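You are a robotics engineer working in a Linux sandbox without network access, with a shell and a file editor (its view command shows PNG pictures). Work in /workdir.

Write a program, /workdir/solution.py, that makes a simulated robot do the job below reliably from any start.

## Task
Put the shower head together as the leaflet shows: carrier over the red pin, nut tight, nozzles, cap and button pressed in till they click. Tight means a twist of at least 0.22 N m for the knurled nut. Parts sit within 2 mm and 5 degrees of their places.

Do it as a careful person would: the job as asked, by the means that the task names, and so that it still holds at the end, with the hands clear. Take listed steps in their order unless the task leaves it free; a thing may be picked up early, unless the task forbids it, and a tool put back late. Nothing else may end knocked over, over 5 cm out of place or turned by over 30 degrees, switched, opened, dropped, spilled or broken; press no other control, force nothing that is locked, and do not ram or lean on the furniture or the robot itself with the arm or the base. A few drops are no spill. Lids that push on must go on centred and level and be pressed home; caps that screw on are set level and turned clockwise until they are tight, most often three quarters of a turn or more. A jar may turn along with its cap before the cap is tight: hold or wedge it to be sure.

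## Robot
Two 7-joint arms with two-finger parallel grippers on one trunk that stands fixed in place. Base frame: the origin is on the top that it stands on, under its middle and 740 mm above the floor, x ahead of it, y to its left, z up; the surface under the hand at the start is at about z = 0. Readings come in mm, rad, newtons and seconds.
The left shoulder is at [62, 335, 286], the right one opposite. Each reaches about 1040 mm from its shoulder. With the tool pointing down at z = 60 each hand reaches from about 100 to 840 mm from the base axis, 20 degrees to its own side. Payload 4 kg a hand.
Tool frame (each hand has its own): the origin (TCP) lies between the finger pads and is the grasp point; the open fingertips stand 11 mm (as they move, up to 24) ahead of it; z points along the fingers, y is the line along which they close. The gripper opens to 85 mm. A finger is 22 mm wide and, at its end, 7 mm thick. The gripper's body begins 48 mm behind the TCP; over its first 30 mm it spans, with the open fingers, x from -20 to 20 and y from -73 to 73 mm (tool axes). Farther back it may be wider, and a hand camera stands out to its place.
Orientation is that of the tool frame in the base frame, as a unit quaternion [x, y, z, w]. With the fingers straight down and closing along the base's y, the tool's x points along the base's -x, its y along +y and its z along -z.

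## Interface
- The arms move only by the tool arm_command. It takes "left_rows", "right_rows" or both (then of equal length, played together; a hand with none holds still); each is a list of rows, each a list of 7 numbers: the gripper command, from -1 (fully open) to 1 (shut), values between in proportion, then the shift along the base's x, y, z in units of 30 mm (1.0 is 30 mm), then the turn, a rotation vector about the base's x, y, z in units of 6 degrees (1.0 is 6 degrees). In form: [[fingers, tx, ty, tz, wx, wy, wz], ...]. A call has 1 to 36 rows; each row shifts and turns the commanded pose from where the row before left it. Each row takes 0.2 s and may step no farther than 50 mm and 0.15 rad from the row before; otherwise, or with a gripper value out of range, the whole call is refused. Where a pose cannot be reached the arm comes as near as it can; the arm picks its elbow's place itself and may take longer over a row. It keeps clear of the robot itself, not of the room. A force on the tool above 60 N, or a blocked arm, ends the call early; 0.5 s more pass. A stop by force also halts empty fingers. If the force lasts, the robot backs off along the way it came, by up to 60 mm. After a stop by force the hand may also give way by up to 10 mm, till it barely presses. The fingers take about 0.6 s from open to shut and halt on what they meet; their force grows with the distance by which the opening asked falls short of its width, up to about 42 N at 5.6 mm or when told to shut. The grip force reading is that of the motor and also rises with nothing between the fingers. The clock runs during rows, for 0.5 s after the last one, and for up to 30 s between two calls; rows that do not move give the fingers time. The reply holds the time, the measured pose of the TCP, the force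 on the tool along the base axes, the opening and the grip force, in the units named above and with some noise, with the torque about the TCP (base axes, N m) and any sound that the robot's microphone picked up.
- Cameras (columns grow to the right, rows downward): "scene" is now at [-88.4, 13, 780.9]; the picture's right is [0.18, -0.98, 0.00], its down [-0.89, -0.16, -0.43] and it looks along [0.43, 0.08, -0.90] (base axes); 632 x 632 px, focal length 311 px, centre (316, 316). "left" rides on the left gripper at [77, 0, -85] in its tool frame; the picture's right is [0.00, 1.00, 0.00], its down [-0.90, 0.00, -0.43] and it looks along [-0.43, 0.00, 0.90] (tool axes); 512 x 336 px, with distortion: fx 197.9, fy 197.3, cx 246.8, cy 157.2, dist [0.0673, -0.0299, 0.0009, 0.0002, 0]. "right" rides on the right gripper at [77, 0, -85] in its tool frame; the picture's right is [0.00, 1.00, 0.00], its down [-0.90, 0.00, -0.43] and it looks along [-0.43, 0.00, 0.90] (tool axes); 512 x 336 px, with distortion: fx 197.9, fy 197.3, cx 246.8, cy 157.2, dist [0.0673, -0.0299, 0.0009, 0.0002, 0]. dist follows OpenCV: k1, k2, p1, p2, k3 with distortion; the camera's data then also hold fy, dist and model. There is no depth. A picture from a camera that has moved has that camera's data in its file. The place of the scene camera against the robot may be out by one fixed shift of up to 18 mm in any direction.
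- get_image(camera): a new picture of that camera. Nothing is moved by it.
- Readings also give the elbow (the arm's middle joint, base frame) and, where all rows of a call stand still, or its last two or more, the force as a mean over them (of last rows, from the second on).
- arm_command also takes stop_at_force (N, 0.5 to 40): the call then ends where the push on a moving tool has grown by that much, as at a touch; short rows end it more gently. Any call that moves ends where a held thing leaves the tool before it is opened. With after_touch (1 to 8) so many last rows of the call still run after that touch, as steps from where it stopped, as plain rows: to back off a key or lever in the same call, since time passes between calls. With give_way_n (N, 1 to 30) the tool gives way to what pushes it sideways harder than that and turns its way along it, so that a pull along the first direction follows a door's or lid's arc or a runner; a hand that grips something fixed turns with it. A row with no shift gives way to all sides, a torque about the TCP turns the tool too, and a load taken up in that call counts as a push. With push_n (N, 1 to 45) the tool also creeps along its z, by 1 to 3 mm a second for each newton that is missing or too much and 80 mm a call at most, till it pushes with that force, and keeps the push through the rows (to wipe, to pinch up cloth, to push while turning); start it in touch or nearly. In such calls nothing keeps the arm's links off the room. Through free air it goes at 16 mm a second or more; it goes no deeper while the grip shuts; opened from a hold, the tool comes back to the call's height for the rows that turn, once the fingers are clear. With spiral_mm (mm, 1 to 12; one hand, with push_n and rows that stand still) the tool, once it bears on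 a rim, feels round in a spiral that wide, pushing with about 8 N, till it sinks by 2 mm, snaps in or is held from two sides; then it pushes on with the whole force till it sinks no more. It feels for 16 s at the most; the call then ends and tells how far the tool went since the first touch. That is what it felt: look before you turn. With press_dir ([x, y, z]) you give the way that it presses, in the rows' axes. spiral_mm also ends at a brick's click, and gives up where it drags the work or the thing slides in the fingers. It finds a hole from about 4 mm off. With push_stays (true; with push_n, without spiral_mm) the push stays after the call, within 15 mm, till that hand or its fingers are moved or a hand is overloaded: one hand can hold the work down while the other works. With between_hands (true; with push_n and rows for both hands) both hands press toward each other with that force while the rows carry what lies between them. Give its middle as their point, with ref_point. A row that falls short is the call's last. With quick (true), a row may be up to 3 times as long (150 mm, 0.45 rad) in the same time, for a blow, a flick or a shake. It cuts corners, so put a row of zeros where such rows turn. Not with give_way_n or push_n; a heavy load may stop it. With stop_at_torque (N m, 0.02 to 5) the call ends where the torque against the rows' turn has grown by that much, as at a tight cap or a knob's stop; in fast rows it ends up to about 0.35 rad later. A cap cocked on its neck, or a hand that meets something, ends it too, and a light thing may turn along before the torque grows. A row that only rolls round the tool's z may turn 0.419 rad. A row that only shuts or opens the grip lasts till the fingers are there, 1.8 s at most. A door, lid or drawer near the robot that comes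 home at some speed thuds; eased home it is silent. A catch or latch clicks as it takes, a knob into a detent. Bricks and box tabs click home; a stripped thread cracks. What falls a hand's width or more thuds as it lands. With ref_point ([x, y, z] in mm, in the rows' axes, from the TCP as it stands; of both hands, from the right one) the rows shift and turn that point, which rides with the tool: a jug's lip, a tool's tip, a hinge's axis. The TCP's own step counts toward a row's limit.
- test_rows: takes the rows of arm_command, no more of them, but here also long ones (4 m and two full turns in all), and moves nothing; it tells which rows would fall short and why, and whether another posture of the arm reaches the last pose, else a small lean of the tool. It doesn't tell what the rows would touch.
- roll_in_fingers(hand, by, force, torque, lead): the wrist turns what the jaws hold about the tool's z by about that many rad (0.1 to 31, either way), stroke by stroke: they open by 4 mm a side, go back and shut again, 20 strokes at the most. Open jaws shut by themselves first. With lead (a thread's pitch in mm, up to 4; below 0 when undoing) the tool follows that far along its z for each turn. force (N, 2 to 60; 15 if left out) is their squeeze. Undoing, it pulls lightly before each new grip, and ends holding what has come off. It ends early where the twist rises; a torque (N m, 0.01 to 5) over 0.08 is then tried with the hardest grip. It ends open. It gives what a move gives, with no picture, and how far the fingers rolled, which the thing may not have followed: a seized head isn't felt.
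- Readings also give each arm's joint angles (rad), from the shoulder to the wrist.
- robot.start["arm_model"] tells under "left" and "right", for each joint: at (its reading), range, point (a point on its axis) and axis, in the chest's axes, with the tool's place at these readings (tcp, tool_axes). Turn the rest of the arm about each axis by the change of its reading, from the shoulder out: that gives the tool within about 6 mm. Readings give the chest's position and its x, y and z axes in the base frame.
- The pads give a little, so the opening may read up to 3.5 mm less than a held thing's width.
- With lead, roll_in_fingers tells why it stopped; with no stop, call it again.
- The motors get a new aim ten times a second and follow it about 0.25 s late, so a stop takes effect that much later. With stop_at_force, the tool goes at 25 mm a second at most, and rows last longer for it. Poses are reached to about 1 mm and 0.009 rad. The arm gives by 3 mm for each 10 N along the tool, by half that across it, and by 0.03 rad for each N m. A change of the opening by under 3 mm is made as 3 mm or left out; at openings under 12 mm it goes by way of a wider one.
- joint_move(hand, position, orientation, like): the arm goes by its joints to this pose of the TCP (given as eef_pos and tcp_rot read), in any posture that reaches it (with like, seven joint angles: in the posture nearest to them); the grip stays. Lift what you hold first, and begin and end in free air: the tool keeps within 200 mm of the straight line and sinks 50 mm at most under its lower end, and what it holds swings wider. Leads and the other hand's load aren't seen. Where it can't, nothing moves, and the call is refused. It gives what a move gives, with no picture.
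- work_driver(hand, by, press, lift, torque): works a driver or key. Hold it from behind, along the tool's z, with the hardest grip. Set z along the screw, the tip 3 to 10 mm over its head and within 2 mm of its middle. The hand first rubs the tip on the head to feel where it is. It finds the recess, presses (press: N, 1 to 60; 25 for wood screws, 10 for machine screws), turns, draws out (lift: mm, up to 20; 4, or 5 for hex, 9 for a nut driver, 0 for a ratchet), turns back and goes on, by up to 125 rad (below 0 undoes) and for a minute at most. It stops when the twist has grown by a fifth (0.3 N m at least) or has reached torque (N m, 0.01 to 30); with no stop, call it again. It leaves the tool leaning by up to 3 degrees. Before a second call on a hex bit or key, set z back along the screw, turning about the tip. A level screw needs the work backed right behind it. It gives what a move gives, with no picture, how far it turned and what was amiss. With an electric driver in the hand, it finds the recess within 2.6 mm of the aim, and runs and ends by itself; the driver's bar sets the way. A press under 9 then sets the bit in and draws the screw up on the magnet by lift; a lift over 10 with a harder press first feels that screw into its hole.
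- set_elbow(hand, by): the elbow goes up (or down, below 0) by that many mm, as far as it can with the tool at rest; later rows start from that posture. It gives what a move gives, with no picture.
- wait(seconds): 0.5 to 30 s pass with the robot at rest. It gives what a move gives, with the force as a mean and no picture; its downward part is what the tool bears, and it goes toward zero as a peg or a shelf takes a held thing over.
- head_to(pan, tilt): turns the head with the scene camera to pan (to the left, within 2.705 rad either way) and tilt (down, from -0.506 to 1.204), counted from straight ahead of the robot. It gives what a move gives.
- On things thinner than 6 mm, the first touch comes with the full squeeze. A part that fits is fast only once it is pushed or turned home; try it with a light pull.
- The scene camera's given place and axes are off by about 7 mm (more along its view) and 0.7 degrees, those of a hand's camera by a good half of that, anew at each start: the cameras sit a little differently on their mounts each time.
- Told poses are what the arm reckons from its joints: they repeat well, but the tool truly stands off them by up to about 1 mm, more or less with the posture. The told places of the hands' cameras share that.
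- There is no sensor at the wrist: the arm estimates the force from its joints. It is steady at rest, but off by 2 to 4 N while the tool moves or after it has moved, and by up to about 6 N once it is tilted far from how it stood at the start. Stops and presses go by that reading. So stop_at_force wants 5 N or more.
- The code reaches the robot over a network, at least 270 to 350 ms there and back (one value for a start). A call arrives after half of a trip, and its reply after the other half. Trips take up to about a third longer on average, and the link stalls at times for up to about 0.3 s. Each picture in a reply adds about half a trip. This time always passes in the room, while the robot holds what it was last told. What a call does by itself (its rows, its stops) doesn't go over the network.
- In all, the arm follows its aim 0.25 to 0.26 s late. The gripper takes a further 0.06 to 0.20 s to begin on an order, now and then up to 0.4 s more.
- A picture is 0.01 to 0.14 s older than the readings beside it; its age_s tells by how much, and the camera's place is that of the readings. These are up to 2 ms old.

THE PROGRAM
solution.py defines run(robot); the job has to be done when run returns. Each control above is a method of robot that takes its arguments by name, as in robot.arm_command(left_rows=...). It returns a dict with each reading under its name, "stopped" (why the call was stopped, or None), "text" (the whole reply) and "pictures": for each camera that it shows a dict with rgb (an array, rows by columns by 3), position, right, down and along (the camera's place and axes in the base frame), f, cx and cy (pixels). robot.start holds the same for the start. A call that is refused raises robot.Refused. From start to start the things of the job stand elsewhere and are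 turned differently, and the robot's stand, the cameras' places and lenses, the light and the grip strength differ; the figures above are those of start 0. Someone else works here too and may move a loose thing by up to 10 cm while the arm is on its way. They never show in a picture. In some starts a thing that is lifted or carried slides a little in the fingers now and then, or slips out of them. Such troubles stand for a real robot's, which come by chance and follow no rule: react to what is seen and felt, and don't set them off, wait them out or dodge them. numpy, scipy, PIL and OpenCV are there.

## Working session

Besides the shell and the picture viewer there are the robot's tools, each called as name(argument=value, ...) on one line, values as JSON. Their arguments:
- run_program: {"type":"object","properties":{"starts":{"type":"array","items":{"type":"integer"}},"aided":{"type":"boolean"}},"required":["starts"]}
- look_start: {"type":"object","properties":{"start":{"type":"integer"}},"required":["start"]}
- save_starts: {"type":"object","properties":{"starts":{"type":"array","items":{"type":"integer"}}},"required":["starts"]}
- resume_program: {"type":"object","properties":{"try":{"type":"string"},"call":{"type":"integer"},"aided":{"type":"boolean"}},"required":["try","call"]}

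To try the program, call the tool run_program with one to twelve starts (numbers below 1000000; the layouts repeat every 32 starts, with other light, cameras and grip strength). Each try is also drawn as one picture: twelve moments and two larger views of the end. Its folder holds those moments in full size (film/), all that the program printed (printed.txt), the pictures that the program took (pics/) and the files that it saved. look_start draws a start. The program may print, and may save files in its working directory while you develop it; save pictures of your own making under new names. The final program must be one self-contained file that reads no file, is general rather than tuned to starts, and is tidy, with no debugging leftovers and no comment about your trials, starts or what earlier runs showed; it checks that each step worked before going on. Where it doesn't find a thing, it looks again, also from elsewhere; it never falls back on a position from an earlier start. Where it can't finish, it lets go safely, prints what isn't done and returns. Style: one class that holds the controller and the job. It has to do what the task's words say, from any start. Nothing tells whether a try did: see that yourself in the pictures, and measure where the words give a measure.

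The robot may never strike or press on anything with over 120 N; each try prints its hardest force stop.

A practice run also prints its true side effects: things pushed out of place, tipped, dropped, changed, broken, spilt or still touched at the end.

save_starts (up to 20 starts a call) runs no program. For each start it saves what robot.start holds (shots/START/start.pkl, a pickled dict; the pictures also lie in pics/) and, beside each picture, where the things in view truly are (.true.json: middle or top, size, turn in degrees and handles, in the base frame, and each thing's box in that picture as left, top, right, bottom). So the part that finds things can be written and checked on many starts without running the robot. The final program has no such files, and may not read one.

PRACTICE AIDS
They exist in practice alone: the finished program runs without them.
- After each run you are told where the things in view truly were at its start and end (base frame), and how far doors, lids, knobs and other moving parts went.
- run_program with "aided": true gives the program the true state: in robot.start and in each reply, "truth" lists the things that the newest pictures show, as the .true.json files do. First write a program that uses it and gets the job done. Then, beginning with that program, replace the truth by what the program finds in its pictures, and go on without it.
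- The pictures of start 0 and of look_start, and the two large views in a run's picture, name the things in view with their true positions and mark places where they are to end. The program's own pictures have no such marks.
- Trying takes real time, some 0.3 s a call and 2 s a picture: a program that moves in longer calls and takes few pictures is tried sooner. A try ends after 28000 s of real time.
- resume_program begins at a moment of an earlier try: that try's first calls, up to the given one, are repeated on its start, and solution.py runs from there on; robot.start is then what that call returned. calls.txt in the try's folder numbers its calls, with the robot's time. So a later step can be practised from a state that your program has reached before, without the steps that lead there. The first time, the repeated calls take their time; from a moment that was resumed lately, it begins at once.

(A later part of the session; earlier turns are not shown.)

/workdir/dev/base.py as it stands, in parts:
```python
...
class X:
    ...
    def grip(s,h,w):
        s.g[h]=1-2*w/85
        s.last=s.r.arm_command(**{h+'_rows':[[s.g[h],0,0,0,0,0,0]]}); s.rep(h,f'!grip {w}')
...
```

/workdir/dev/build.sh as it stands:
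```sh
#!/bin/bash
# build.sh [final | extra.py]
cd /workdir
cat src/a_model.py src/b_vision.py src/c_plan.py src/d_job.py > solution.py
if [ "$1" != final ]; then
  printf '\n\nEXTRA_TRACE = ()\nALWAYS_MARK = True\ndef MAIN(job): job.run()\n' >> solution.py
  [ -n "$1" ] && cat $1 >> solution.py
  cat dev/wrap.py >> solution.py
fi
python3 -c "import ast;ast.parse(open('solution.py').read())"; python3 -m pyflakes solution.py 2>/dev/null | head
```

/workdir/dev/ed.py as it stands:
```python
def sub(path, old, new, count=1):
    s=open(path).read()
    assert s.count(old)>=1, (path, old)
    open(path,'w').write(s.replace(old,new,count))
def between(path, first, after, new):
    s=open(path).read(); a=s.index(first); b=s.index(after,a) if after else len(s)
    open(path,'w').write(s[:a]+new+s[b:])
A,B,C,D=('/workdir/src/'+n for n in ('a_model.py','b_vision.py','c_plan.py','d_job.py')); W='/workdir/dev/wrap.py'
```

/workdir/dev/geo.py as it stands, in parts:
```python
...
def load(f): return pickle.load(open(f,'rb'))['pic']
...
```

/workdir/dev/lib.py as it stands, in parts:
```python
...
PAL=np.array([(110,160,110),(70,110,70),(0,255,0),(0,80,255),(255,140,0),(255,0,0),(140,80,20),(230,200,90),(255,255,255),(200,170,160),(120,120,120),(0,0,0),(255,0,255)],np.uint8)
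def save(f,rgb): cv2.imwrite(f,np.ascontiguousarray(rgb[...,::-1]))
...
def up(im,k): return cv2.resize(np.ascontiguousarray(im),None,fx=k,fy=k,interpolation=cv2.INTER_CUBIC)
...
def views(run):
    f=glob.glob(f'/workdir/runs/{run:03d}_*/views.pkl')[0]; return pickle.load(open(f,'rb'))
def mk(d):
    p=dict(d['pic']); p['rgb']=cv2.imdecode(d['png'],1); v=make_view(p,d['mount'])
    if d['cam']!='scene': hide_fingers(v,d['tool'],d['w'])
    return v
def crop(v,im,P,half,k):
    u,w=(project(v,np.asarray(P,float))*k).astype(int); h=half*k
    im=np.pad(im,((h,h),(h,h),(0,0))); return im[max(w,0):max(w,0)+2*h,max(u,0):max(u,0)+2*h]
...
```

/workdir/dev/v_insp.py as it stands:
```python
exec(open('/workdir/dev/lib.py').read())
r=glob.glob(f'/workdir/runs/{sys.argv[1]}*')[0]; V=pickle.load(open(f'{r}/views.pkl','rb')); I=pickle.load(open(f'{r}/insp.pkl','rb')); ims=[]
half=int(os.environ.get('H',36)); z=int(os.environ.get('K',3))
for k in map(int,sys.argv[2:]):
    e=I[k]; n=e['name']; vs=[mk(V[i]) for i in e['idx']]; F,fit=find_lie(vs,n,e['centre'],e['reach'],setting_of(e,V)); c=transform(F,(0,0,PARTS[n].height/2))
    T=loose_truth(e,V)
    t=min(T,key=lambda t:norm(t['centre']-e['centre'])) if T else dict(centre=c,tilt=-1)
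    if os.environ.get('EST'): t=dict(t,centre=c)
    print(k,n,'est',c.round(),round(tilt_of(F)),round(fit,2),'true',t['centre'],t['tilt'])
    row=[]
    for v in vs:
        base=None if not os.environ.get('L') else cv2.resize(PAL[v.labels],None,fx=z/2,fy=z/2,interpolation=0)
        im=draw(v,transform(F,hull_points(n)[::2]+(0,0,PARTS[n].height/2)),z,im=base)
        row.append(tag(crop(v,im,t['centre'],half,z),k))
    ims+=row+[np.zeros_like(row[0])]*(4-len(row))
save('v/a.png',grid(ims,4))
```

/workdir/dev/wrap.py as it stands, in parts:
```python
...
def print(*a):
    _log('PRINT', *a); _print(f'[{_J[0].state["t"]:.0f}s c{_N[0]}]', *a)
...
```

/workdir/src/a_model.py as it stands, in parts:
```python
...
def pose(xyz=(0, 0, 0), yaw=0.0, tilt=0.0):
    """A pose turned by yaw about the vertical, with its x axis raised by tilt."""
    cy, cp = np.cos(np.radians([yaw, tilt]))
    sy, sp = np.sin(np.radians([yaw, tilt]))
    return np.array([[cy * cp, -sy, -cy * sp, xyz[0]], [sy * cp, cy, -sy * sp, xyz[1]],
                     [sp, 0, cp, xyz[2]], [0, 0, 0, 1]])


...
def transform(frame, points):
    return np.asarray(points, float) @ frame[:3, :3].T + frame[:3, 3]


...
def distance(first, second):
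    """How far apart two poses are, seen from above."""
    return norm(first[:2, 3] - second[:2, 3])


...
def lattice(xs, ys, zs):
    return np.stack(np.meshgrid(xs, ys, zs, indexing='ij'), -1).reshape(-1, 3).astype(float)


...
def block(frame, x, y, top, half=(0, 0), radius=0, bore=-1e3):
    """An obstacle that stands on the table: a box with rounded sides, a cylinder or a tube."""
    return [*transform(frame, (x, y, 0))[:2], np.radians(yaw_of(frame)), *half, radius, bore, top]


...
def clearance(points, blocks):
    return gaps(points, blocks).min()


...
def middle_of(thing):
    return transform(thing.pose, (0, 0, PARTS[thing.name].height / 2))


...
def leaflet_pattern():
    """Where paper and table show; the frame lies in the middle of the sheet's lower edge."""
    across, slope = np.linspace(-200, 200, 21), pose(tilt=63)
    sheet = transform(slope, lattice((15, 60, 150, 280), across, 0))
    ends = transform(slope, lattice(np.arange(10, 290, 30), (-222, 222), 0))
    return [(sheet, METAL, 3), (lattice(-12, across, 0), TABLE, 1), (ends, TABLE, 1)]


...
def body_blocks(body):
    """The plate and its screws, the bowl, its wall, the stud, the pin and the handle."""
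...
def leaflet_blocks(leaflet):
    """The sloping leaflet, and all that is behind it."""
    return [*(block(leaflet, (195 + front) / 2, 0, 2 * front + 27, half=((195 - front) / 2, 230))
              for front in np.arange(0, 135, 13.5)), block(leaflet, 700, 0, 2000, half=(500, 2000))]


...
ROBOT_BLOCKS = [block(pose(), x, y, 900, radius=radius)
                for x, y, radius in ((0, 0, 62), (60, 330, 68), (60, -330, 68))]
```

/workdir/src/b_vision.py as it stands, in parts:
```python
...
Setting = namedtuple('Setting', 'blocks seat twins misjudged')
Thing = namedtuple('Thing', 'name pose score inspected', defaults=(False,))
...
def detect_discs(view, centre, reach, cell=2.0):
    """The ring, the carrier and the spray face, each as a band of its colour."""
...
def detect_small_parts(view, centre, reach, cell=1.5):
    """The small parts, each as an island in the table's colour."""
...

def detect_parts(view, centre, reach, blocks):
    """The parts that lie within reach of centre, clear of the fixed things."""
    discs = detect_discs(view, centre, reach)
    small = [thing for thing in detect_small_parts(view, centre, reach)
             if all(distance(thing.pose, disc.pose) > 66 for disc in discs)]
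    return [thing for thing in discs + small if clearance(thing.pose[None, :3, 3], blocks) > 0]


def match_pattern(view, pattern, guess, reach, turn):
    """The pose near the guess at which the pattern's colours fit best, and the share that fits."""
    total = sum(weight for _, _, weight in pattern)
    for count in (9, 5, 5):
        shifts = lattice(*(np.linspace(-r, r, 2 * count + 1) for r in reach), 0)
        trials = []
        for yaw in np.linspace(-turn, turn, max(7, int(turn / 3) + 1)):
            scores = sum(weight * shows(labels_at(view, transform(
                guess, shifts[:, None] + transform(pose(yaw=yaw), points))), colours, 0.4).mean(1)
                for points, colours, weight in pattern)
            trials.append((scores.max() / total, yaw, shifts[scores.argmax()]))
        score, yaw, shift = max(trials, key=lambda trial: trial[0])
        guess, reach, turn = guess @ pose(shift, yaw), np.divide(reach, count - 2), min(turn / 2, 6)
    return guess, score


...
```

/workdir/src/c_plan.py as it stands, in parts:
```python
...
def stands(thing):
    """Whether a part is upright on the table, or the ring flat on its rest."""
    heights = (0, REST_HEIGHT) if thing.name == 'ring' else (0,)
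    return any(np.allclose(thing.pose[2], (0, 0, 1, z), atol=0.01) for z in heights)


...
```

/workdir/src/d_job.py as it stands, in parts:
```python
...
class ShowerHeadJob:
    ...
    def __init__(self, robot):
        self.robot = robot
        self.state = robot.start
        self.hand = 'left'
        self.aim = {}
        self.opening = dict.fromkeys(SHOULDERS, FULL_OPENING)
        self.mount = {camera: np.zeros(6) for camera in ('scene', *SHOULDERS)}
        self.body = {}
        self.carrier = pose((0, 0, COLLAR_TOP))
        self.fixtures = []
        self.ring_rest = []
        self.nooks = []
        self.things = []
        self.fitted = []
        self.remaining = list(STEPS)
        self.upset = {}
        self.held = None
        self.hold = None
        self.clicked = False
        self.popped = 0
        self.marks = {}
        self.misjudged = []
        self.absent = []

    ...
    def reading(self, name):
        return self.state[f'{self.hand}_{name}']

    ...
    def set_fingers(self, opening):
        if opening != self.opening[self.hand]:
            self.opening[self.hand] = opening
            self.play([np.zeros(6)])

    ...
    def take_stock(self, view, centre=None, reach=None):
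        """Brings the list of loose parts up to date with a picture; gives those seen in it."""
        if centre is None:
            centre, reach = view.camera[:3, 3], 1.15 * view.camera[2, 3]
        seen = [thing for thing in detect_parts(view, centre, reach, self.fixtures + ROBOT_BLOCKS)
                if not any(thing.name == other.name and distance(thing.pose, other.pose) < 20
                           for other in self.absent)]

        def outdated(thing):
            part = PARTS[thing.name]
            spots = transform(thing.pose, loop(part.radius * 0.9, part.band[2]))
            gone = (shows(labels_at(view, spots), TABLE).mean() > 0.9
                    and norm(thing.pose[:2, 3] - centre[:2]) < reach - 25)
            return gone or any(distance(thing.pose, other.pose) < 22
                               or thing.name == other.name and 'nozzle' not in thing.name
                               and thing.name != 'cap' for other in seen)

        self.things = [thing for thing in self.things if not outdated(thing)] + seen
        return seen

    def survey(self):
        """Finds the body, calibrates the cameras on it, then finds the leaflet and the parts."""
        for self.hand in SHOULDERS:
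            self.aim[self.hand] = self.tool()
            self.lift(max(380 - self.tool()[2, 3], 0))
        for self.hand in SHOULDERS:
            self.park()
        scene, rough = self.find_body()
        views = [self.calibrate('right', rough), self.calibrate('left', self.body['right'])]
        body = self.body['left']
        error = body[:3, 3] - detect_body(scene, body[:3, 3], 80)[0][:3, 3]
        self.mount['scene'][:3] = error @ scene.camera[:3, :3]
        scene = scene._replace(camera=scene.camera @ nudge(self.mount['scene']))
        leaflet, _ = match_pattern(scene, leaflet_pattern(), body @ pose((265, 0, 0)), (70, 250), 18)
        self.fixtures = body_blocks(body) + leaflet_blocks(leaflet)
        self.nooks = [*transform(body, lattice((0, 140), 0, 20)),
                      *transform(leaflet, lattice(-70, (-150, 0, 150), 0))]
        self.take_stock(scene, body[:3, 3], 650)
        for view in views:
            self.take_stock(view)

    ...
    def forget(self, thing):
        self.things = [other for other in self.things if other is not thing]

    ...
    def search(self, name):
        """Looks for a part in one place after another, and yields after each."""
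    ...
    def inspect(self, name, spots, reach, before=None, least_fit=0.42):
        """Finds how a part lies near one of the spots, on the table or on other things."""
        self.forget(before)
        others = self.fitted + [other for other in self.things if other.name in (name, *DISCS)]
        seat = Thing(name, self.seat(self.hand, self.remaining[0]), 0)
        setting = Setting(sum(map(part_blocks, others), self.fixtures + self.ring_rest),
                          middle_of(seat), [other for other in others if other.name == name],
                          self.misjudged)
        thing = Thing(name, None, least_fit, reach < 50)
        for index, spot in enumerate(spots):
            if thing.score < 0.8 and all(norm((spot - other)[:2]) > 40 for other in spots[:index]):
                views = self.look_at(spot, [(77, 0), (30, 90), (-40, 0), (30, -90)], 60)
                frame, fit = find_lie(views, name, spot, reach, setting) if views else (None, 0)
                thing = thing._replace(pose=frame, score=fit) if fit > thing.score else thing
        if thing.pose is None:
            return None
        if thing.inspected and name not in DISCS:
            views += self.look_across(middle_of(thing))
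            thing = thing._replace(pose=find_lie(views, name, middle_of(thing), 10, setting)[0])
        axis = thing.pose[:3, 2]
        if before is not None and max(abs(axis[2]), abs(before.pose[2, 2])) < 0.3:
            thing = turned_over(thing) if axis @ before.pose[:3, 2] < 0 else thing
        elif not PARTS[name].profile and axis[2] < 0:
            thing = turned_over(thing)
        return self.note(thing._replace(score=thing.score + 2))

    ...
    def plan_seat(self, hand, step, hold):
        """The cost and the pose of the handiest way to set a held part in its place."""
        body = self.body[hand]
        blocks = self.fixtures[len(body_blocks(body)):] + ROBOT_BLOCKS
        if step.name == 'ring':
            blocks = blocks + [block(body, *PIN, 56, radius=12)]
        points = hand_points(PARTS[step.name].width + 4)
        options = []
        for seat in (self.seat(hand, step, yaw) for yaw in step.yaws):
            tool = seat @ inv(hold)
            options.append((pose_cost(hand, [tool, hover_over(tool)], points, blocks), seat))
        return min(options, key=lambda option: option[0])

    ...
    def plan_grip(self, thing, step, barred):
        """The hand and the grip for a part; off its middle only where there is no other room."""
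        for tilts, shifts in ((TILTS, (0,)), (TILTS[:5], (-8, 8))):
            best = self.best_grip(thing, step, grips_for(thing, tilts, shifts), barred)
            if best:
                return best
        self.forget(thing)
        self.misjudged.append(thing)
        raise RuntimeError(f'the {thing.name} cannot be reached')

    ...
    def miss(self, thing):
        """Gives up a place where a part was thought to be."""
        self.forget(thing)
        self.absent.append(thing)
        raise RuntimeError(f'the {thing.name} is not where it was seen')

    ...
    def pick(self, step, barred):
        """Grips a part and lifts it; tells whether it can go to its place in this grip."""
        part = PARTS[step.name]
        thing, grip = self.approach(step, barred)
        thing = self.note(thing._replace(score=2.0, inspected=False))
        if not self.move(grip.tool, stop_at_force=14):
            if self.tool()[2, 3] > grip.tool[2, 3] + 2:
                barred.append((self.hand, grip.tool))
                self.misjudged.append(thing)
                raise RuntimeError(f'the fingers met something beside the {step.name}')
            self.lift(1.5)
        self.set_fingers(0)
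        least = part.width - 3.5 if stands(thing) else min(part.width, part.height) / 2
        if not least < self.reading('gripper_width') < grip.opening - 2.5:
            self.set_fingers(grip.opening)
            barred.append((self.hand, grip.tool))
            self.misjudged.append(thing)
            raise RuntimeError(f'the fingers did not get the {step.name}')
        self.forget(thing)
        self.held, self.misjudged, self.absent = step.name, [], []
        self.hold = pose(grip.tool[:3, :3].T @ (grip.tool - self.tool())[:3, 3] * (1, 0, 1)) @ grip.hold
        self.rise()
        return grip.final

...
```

run_program(starts=[12,4], aided=true)

```text
start 12: the program ran to its end; ended at 4208 s after 1868 calls; force stops 0; side effects: none; picture: runs/030_start12/film.png
truly, at the start (base frame, mm): water filter middle [598.0, 105.0, 10.0], turned 145.0 degrees; flow limiter middle [591.0, 160.0, 7.0], turned 147.0 degrees; sealing ring middle [334.0, 78.0, 15.0], turned -4.0 degrees; nozzle carrier middle [445.0, -216.0, 11.0], turned 114.0 degrees; spray face middle [193.0, -142.0, 14.0], turned 159.0 degrees; rain nozzle middle [664.0, -51.0, 9.0], turned 91.0 degrees; jet nozzle middle [443.0, 79.0, 9.0], turned -65.0 degrees; rain nozzle middle [640.0, 61.0, 9.0], turned -73.0 degrees; jet nozzle middle [819.0, 84.0, 9.0], turned -130.0 degrees; rain nozzle middle [711.0, 40.0, 9.0], turned 24.0 degrees; jet nozzle middle [797.0, 39.0, 9.0], turned 51.0 degrees; knurled nut middle [630.0, -139.0, 6.0], turned -121.0 degrees; trim cap middle [896.0, 85.0, 7.0], turned -6.0 degrees; mode button middle [676.0, 135.0, 8.0], turned 83.0 degrees; leaflet middle [529.0, 305.0, 133.0], turned -4.0 degrees; ring rest middle [334.0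, 78.0, 6.0], turned -4.0 degrees
truly, at the end (base frame, mm): nozzle carrier middle [500.0, -35.0, 57.0], turned -1.0 degrees; spray face middle [500.0, -34.0, 54.0], turned 120.0 degrees; rain nozzle middle [540.0, -35.0, 58.0], turned 151.0 degrees; jet nozzle middle [460.0, -34.0, 58.0], turned -36.0 degrees; rain nozzle middle [480.0, 0.0, 58.0], turned -74.0 degrees; jet nozzle middle [520.0, -70.0, 58.0], turned -79.0 degrees; rain nozzle middle [480.0, -69.0, 58.0], turned 41.0 degrees; jet nozzle middle [520.0, 0.0, 58.0], turned -22.0 degrees; knurled nut middle [500.0, -35.0, 74.0], turned 173.0 degrees; trim cap middle [403.0, -41.0, 7.0], turned -65.0 degrees; mode button middle [500.0, 83.0, 41.0], turned 93.0 degrees
[116s c43] filter: DROP
[435s c183] limiter: DROP
[545s c237] ring: DROP
[644s c303] carrier: DROP
[736s c346] rain nozzle: DROP
[923s c440] rain nozzle: the fingers met something beside the rain nozzle
[978s c465] rain nozzle: the fingers met something beside the rain nozzle
[1088s c501] rain nozzle: the hand did not get to the rain nozzle
[1393s c628] rain nozzle: DROP
[1504s c682] jet nozzle: DROP
[1595s c729] jet nozzle: it slipped out of the fingers
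[2123s c979] jet nozzle: DROP
[2207s c1025] spray face: DROP
[2311s c1094] nut: DROP
[2959s c1356] cap: DROP
[2975s c1365] cap: the cap is not where it was seen
[3263s c1475] cap: the fingers did not get the cap
[3280s c1486] cap: the cap is not where it was seen
[3580s c1602] cap: the fingers did not get the cap
[3600s c1613] cap: the cap is not where it was seen
[3850s c1714] cap: the cap is not where it was seen
[4095s c1815] cap: the cap is not where it was seen
[4095s c1815] GAVE UP the cap could not be fitted
[4120s c1826] button: DROP
sim 4207s calls 1868 pics 551 cpu 784s

start 4: the program ran to its end; ended at 3264 s after 1461 calls; force stops 0; side effects: none; picture: runs/030_start4/film.png
truly, at the start (base frame, mm): water filter middle [522.0, -91.0, 10.0], turned 58.0 degrees; flow limiter middle [119.0, -193.0, 7.0], turned 103.0 degrees; sealing ring middle [442.0, 219.0, 15.0], turned -101.0 degrees; nozzle carrier middle [209.0, 179.0, 11.0], turned 49.0 degrees; spray face middle [304.0, 415.0, 14.0], turned -168.0 degrees; rain nozzle middle [279.0, -200.0, 9.0], turned -48.0 degrees; jet nozzle middle [143.0, -139.0, 9.0], turned -164.0 degrees; rain nozzle middle [234.0, -302.0, 9.0], turned -2.0 degrees; jet nozzle middle [194.0, -90.0, 9.0], turned -96.0 degrees; rain nozzle middle [254.0, -115.0, 9.0], turned -84.0 degrees; jet nozzle middle [322.0, -265.0, 9.0], turned -161.0 degrees; knurled nut middle [285.0, -335.0, 6.0], turned 11.0 degrees; trim cap middle [442.0, 57.0, 7.0], turned 51.0 degrees; mode button middle [512.0, -140.0, 8.0], turned -170.0 degrees; ring rest middle [442.0, 219.0, 6.0], turned -101.0 degrees; leaflet middle [660.0, -30.0, 133.0], turned -92.0 degrees
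truly, at the end (base frame, mm): spray face middle [315.0, 0.0, 54.0], turned 150.0 degrees; rain nozzle middle [349.0, 20.0, 58.0], turned 158.0 degrees; jet nozzle middle [280.0, -20.0, 58.0], turned -162.0 degrees; rain nozzle middle [314.0, -40.0, 58.0], turned 127.0 degrees; jet nozzle middle [314.0, 40.0, 58.0], turned -16.0 degrees; rain nozzle middle [280.0, 20.0, 58.0], turned -130.0 degrees; jet nozzle middle [349.0, -20.0, 58.0], turned -104.0 degrees; knurled nut middle [315.0, 0.0, 74.0], turned 9.0 degrees; trim cap middle [315.0, 0.0, 81.0], turned 152.0 degrees; mode button middle [433.0, 0.0, 41.0], turned -51.0 degrees
[131s c43] filter: DROP
[366s c157] limiter: DROP
[481s c215] ring: DROP
[599s c282] carrier: DROP
[710s c348] rain nozzle: DROP
[1249s c600] rain nozzle: DROP
[1362s c654] jet nozzle: DROP
[1770s c846] jet nozzle: DROP
[2052s c969] spray face: DROP
[2169s c1035] nut: DROP
[2332s c1074] cap: the cap is not where it was seen
[2596s c1186] cap: DROP
[3091s c1388] button: DROP
sim 3264s calls 1461 pics 329 cpu 451s
```

```bash
cd /workdir && W=400 python3 dev/summ.py 030_ | sed -e 's/\] \[#[0-9]*/,/g'
```

```text
== 030_start12
filt thud <DROP> [#0 0.09, 0.23, 0.80 z11 t90/90, 0.85 z11 t90/90, 0.84 z11 t90/90] PUT [#5 0.94 z11 t90/90, 0.94 z11 t90/90] PUT [#7 1.03 z10 t0/0, 1.01 z10 t0/0]
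limi thud <DROP> [#9 0.98 z7 t0/0, 0.95 z7 t0/0]
ring thud <DROP> [#11 0.87 z12 t8/8] PUT [#12 0.94 z3 t0/0]
carr thud <DROP> [#13 0.84 z10 t0/0] z4.1 SPIRAL
rain thud <DROP> [#14 1.00 z8 t0/0, 1.01 z8 t0/0] snap
rain [#16 0.13, 0.14, 0.29, 0.95 z8 t0/0, 0.94 z8 t0/0] <fingers met something beside the rain no> [#21 0.91 z11 t90/90, 0.90 z11 t90/90] <fingers met something beside the rain no> [#23 0.86 z8 t0/0, 0.84 z8 t0/0] <hand did not get to the rain nozzle> PUT [#25 1.04 z8 t0/0, 1.01 z8 t0/0] snap
rain [#27 0.97 z11 t90/90, 0.94 z11 t90/90] PUT [#29 1.03 z8 t0/0, 1.03 z8 t0/0] thud <DROP> [#31 1.03 z8 t0/0, 1.03 z8 t0/0] snap
jet thud <DROP> [#33 0.87 z8 t0/180, 0.88 z8 t0/180, 0.88 z8 t0/180] mark0.014/180 LEFT <it slipped out of the fingers> [#36 0.98 z8 t0/180, 0.97 z8 t0/180] mark0.021/180 PUT [#38 0.99 z9 t90/90, 0.97 z9 t90/90] PUT [#40 0.99 z8 t0/0, 0.98 z8 t0/0] snap
jet [#42 1.00 z8 t0/0, 1.00 z8 t0/0] PUT [#44 0.98 z8 t0/0, 0.97 z8 t0/0] snap
jet [#46 1.00 z8 t0/0, 1.00 z8 t0/0] PUT [#48 0.98 z8 t0/0, 0.97 z8 t0/0] <DROP> [#50 0.96 z8 t0/0, 0.96 z8 t0/0] snap
spra thud <DROP> [#52 0.97 z21 t6/5] PUT [#53 0.97 z14 t0/0]
nut <DROP> [#54 0.48 z69 t51/90 e338, 0.50 z67 t111/90 e338, 0.40, 0.48 z67 t127/90 e339, 0.50 z67 t69/90 e338, 0.39, 0.52 z62 t132/90 e311, 0.53 z104 t98/90 e504, 0.22, 0.42, 0.74 z18 t90/90, 0.84 z18 t90/90, 0.73 z18 t90/90, 0.74 z18 t90/90] PUT [#68 0.86 z18 t90/90, 0.82 z18 t90/90] PUT REF REF REF REF REF REF [#70 0.93 z6 t0
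cap PUT <DROP> [#72 0.00] <cap is not where it was seen> [#73 0.53 z7 t0/0, 0.50 z64 t98/0 e114, 0.53 z74 t59/0 e95, 0.53 z69 t90/0 e247, 0.55 z29 t84/0 e265, 0.50 z13 t54/0 e6, 0.41, 0.49 z42 t90/0 e253, 0.49 z42 t90/0 e272, 0.51 z42 t90/0 e272] <fingers did not get the cap> [#83 0.44] <cap is not where it was seen> [#84 0.54 z7 t0/0, 0.44, 0
butt thud <DROP> [#116 0.94 z8 t0/0, 0.94 z8 t0/0] PRE snap arcs39
== 030_start4
filt thud <DROP> [#0 0.81 z17 t0/0, 0.72 z17 t0/0, 0.78 z17 t0/0, 0.83 z17 t0/0, 0.80 z17 t0/0] PUT [#5 1.00 z10 t0/0, 1.00 z10 t0/0]
limi thud <DROP> [#7 0.96 z7 t0/0, 0.95 z7 t0/0, 0.91 z7 t0/0]
ring thud <DROP> [#10 0.86 z13 t3/2] PUT [#11 0.93 z3 t0/0]
carr thud <DROP> [#12 0.79 z16 t6/4] PUT [#13 0.80 z10 t0/0]
rain thud <DROP> [#14 0.67 z11 t90/90, 0.14, 0.35, 0.85 z11 t90/90, 0.88 z11 t90/90] PUT [#19 1.03 z8 t0/180, 1.02 z8 t0/180] mark0.014/180 PUT [#21 0.97 z11 t90/90, 0.93 z11 t90/90] REF REF REF PUT [#23 1.04 z8 t0/0, 1.04 z8 t0/0] snap
rain [#25 1.04 z8 t0/0, 1.02 z8 t0/0] snap
rain [#27 1.03 z8 t0/0, 1.01 z8 t0/0] thud <DROP> [#29 1.03 z8 t0/0, 1.01 z8 t0/0] snap
jet thud <DROP> [#31 0.98 z8 t0/0, 0.97 z8 t0/0] snap
jet [#33 1.00 z8 t0/180, 1.00 z8 t0/180] mark0.012/180 PUT REF REF REF REF [#35 1.01 z9 t90/90] REF REF REF REF REF [#36 0.99 z9 t90/90] PUT [#37 1.00 z8 t0/0, 1.01 z8 t0/0] snap
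jet [#39 1.00 z8 t0/0, 0.99 z8 t0/0] thud <DROP> [#41 0.97 z9 t90/90, 0.93 z9 t90/90, 0.93 z9 t90/90] PUT [#44 1.00 z9 t90/90] REF REF REF REF REF [#45 0.99 z9 t90/90] PUT [#46 1.00 z8 t0/0, 1.00 z8 t0/0] snap
spra <DROP> [#48 0.98 z20 t5/5] PUT [#49 0.99 z14 t0/0]
nut thud <DROP> [#50 0.94 z6 t0/0, 0.93 z6 t0/0] roll16.4 roll2.49T
cap <cap is not where it was seen> [#52 0.54 z73 t99/0 e79, 0.84 z7 t0/0, 0.47 z42 t90/0 e208, 0.84 z7 t0/0, 0.82 z7 t0/0, 0.55 z27 t90/0 e139, 0.75 z7 t0/0, 0.51 z42 t90/0 e213, 0.71 z7 t0/0, 0.71 z7 t0/0] thud <DROP> [#62 0.65 z7 t180/0, 0.74 z7 t180/0] PUT [#64 0.72 z15 t90/90] REF REF REF REF [#65 0.63 z15 t90/90] PUT [#66 0.72 z7 t180/None,
butt thud <DROP> [#72 0.99 z8 t180/180, 0.98 z8 t180/180] PUT [#74 0.94 z8 t0/0, 0.93 z8 t0/0] PRE snap arcs43
```

```bash
cd /workdir && grep -B12 -m1 "cap is not where" runs/030_start4/log.txt | cut -c1-170; awk '/rain nozzle: the fingers met/{c++} c==0{a[NR%6]=$0} c==1&&!p{for(i=NR-5;i<NR;i++)print a[i%6]; p=1}' runs/030_start12/log.txt | cut -c1-200; grep -E "lie #(19|2[0-4]) " runs/030_start12/log.txt; grep -B7 "hand did not get" runs/030_start12/log.txt | cut -c1-220; H=30 python3 dev/v_insp.py 030_start12 73;  cp v/a.png v/a1.png; H=30 K=2 L=1 python3 dev/v_insp.py 030_start12 73;  cp v/a.png v/a2.png; H=30 python3 dev/v_insp.py 030_start4 62; python3 - <<'E'
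exec(open('/workdir/dev/lib.py').read())
import re
L=open('runs/030_start4/log.txt').read().split('\n'); i=[k for k,l in enumerate(L) if 'cap is not where' in l][0]
k=int(re.search(r'#(\d+)',[l for l in L[:i] if ' look ' in l][-1]).group(1)); V=pickle.load(open('runs/030_start4/views.pkl','rb')); v=mk(V[k])
t=[t for t in V[k]['truth'] if t['name']=='trim cap']; print(t and t[0]['centre'])
P=t[0]['centre']; x=np.hstack([crop(v,up((v.rgb*255).astype(np.uint8),2),P,60,2),crop(v,PAL[v.labels],P,60,2)])
ims=[cv2.imread(f'v/{n}.png')[...,::-1] for n in('a1','a2','a')]+[x]; w=max(i.shape[1] for i in ims)
save('v/a.png',np.vstack([np.pad(i,((0,0),(0,w-i.shape[1]),(0,0))) for i in ims]))
E
```

```text
  c1067 2297s l roll_ {'by': 30, 'force': 30, 'lead': 1.25, 'torque': 0.35} [314.8  -0.2  95.5  95.2   0.4] F [ 1  0 -1] w 53.6 q [ 0.2  0.9 -1.1  1.9  0.9  1.   2.9]  ['
  c1068 2324s l roll_ {'by': 30, 'force': 30, 'lead': 1.25, 'torque': 0.35} [315.3  -0.1  95.5 174.2   0.3] F [ 0  0 -1] w 53.1 q [ 0.4  0.7 -0.8  1.9  0.7  0.8  1.7] STO
  c1069 2325s l arm_c  [315.2  -0.4 121.  174.2   0.3] F [0 1 0] w 53.1    err [-0.1 -0.3  0.5]
  c1070 2326s l arm_c  [315.   -0.  134.9 174.2   0.4] F [ 1  0 -1] w 53.1    err [-0.2  0.1 -0.1]
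do_step cap
pick cap
  c1071 2328s l arm_c  [315.1  -0.1 134.8 174.2   0.3] F [ 1  0 -1] w 43.2   
    arc 0.12
  c1072 2330s l joint  [ 389.5   52.7  164.4 -138.1    3.4] F [-1  1 -1] w 43.2 q [ 0.4  0.5 -0.4  1.8  0.3  0.9  1.4]  
  c1073 2332s l joint  [443.6 119.2 134.9 -89.8   0.3] F [ 0  0 -1] w 43.2 q [ 0.5  0.5 -0.   1.8  0.   0.8  1.1]  
  c1074 look left #235
    seen nut(443,55) known 2
PRINT cap: the cap is not where it was seen
    seen nut(629,-141) cap(707,30) jet (797,38) jet (819,84) known 8
    fit [-0.1   0.01  0.    0.    0.    0.  ] q0.56
  c438 919s l arm_c  [701.   46.3 135.2 -30.2   7.9] F [1 0 0] w 35.3    err [ 0.2 -0.1  0.2]
  c439 921s l arm_c  [710.6  40.4  50.8 -30.2   7.9] F [-1  0 -2] w 35.3    err [-0.1 -0.3  0.1]
  c440 923s l arm_c {'stop_at_force': 14} [710.8  40.5  45.  -30.3   8. ] F [-1  0  0] w 35.3  STOP stopped in row 1 (left hand): the force on the tool changed by as much as was as  err [ 0.1 -0.2 16.
    lie #19 [0.95, 0.95, 0.91] [712  40   8] tilt 0 true [-1  1  0] tilt 0
    lie #20 [0.94, 0.94, 0.9] [712  40   8] tilt 0 true [-1  1  0] tilt 0
    lie #21 [0.91, 0.84, 0.91] [706  19  11] tilt 90 true [0 0 0] tilt 90
    lie #22 [0.89, 0.82, 0.9] [706  18  11] tilt 90 true [0 1 0] tilt 90
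    lie #23 [0.84, 0.86, 0.79] [712  40   8] tilt 0 true [-1  1  0] tilt 0
    lie #24 [0.82, 0.84, 0.79] [712  41   8] tilt 0 true [-1  0  0] tilt 0
  c499 look left #129
    seen nut(630,-141) butt(676,134) cap(708,28) jet (797,37) jet (819,83) known 8
    fit [0.59 0.45 0.   0.   0.   0.  ] q0.60
  c500 1088s l joint  [ 715.7   52.7  134.6 -105.     8.3] F [-1  0  0] w 35.3 q [ 0.3  1.2 -0.1  0.3 -0.1  1.6  1.5]  
  c501 look left #130
    seen rain(709,30) jet (798,38) known 8
    fit [-0.59 -0.29  0.    0.    0.    0.  ] q0.72
PRINT rain nozzle: the hand did not get to the rain nozzle
73 cap est [402. -41.   7.] 0 0.51 true [403.0, -41.0, 7.0] 0
73 cap est [402. -41.   7.] 0 0.51 true [403.0, -41.0, 7.0] 0
62 cap est [522.  52.   7.] 180 0.62 true [521.0, 52.0, 7.0] 0
[442.0, 57.0, 7.0]
```

View /workdir/v/a.png

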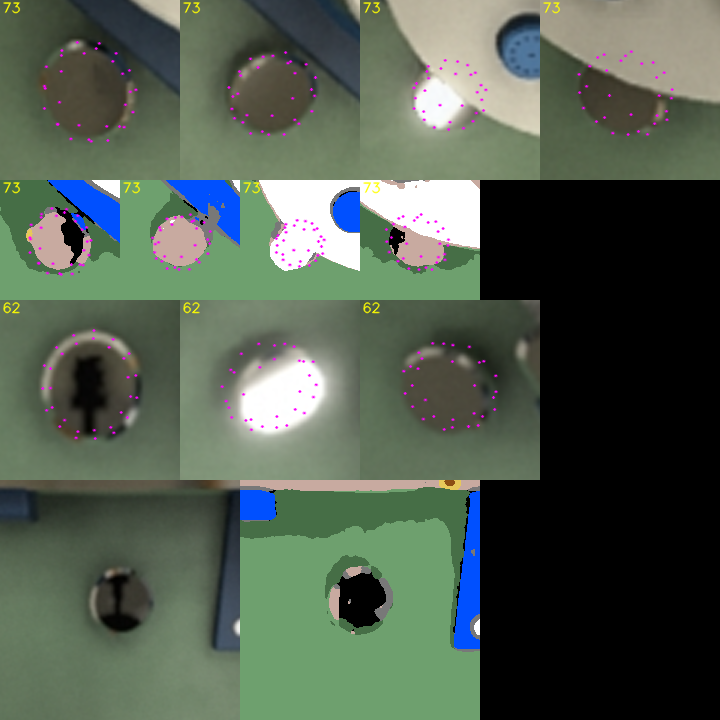

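```bash
cd /workdir && python3 - <<'E'
exec(open('dev/ed.py').read())
between(D,"        seen = [thing for thing in detect_parts(","        def outdated(",'''        names = {step.name for step in self.remaining}
        seen = [thing for thing in detect_parts(view, centre, reach, names)
                if clearance(thing.pose[None, :3, 3], self.fixtures + ROBOT_BLOCKS) > 0
                and not any(thing.name == other.name and distance(thing.pose, other.pose) < 20
                            for other in self.absent)]

''')
between(B,"def detect_parts(","def match_pattern(",'''def detect_parts(view, centre, reach, names):
    """The parts within reach of centre. One that is not among the names is the mirroring cap."""
    discs = detect_discs(view, centre, reach)
    return discs + [thing if thing.name in names else thing._replace(name='cap')
                    for thing in detect_small_parts(view, centre, reach)
                    if all(distance(thing.pose, disc.pose) > 66 for disc in discs)]


''')
between(D,"        least = part.width - 3.5 if stands(thing)","        self.forget(thing)\n        self.held, self.misjudged",'''        width = self.reading('gripper_width')
        least, most = ((part.width - 3.5, part.width + 2.5) if stands(thing)
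                       else (min(part.width, part.height) / 2, grip.opening - 2.5))
        if not least < width < most:
            self.set_fingers(grip.opening)
            if stands(thing) and width > 10:
                self.miss(thing)
            barred.append((self.hand, grip.tool))
            self.misjudged.append(thing)
            raise RuntimeError(f'the fingers did not get the {step.name}')
''')
sub(D,"        self.fixtures = []\n","        self.leaflet = None\n        self.fixtures = []\n")
sub(D,"""        leaflet, _ = match_pattern(scene, leaflet_pattern(), body @ pose((265, 0, 0)), (70, 250), 18)
        self.fixtures = body_blocks(body) + leaflet_blocks(leaflet)
""","""        self.leaflet, _ = match_pattern(scene, leaflet_pattern(), body @ pose((265, 0, 0)),
                                        (70, 250), 18)
        self.fixtures = body_blocks(body) + leaflet_blocks(self.leaflet)
""")
sub(D,"*transform(leaflet, lattice(-70","*transform(self.leaflet, lattice(-70")
sub(D,"self.fixtures[len(body_blocks(body)):] + ROBOT_BLOCKS","leaflet_blocks(self.leaflet) + ROBOT_BLOCKS")
between(D,"        setting = Setting(","        thing = Thing(name, None",'''        sheet = block(self.leaflet, 510, 0, 2000, half=(500, 215))
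        setting = Setting(sum(map(part_blocks, others), [sheet, *self.fixtures, *self.ring_rest]),
                          middle_of(seat), [other for other in others if other.name == name],
                          self.misjudged + self.absent)
''')
E
grep -n "detect_parts" dev/*.py | cut -c1-120; for f in runs/02[6-9]_*/log.txt runs/030*/log.txt; do awk '/^pick /{n=$2} /^(insert|put_down)/{if(w!="")print n,w; w=""} /arm_c /&&/ w /{for(i=1;i<=NF;i++)if($i=="w")w=$(i+1)}' $f; done | sort -k1,1 -k2,2n | awk '{if($1!=p){if(p)print p,lo,hi; lo=$2;p=$1} hi=$2}END{print p,lo,hi}'; dev/build.sh
```

```text
dev/first_ok.py:355:def detect_parts(view, centre, reach, blocks):
dev/first_ok.py:631:        seen = detect_parts(view, centre, reach, self.fixtures + ROBOT_BLOCKS)
dev/t_hand.py:15:        th=detect_parts(v,c,1.1*c[2],B); t=[x for x in th if x.name==name]
dev/t_scene.py:8:    th=detect_parts(v,body[:3,3],620,body_blocks(body)+leaflet_blocks(leaf)+ROBOT_BLOCKS); t3=time.time
button 9.9 21.5
cap 22.7 30.0
carrier 19.1 20.1
filter 20.9 28.9
jet 17.1 23.2
limiter 14.1 19.4
nut 34.8 36.1
rain 21.5 24.9
ring 5.3 6.8
spray 34.7 36.1
```

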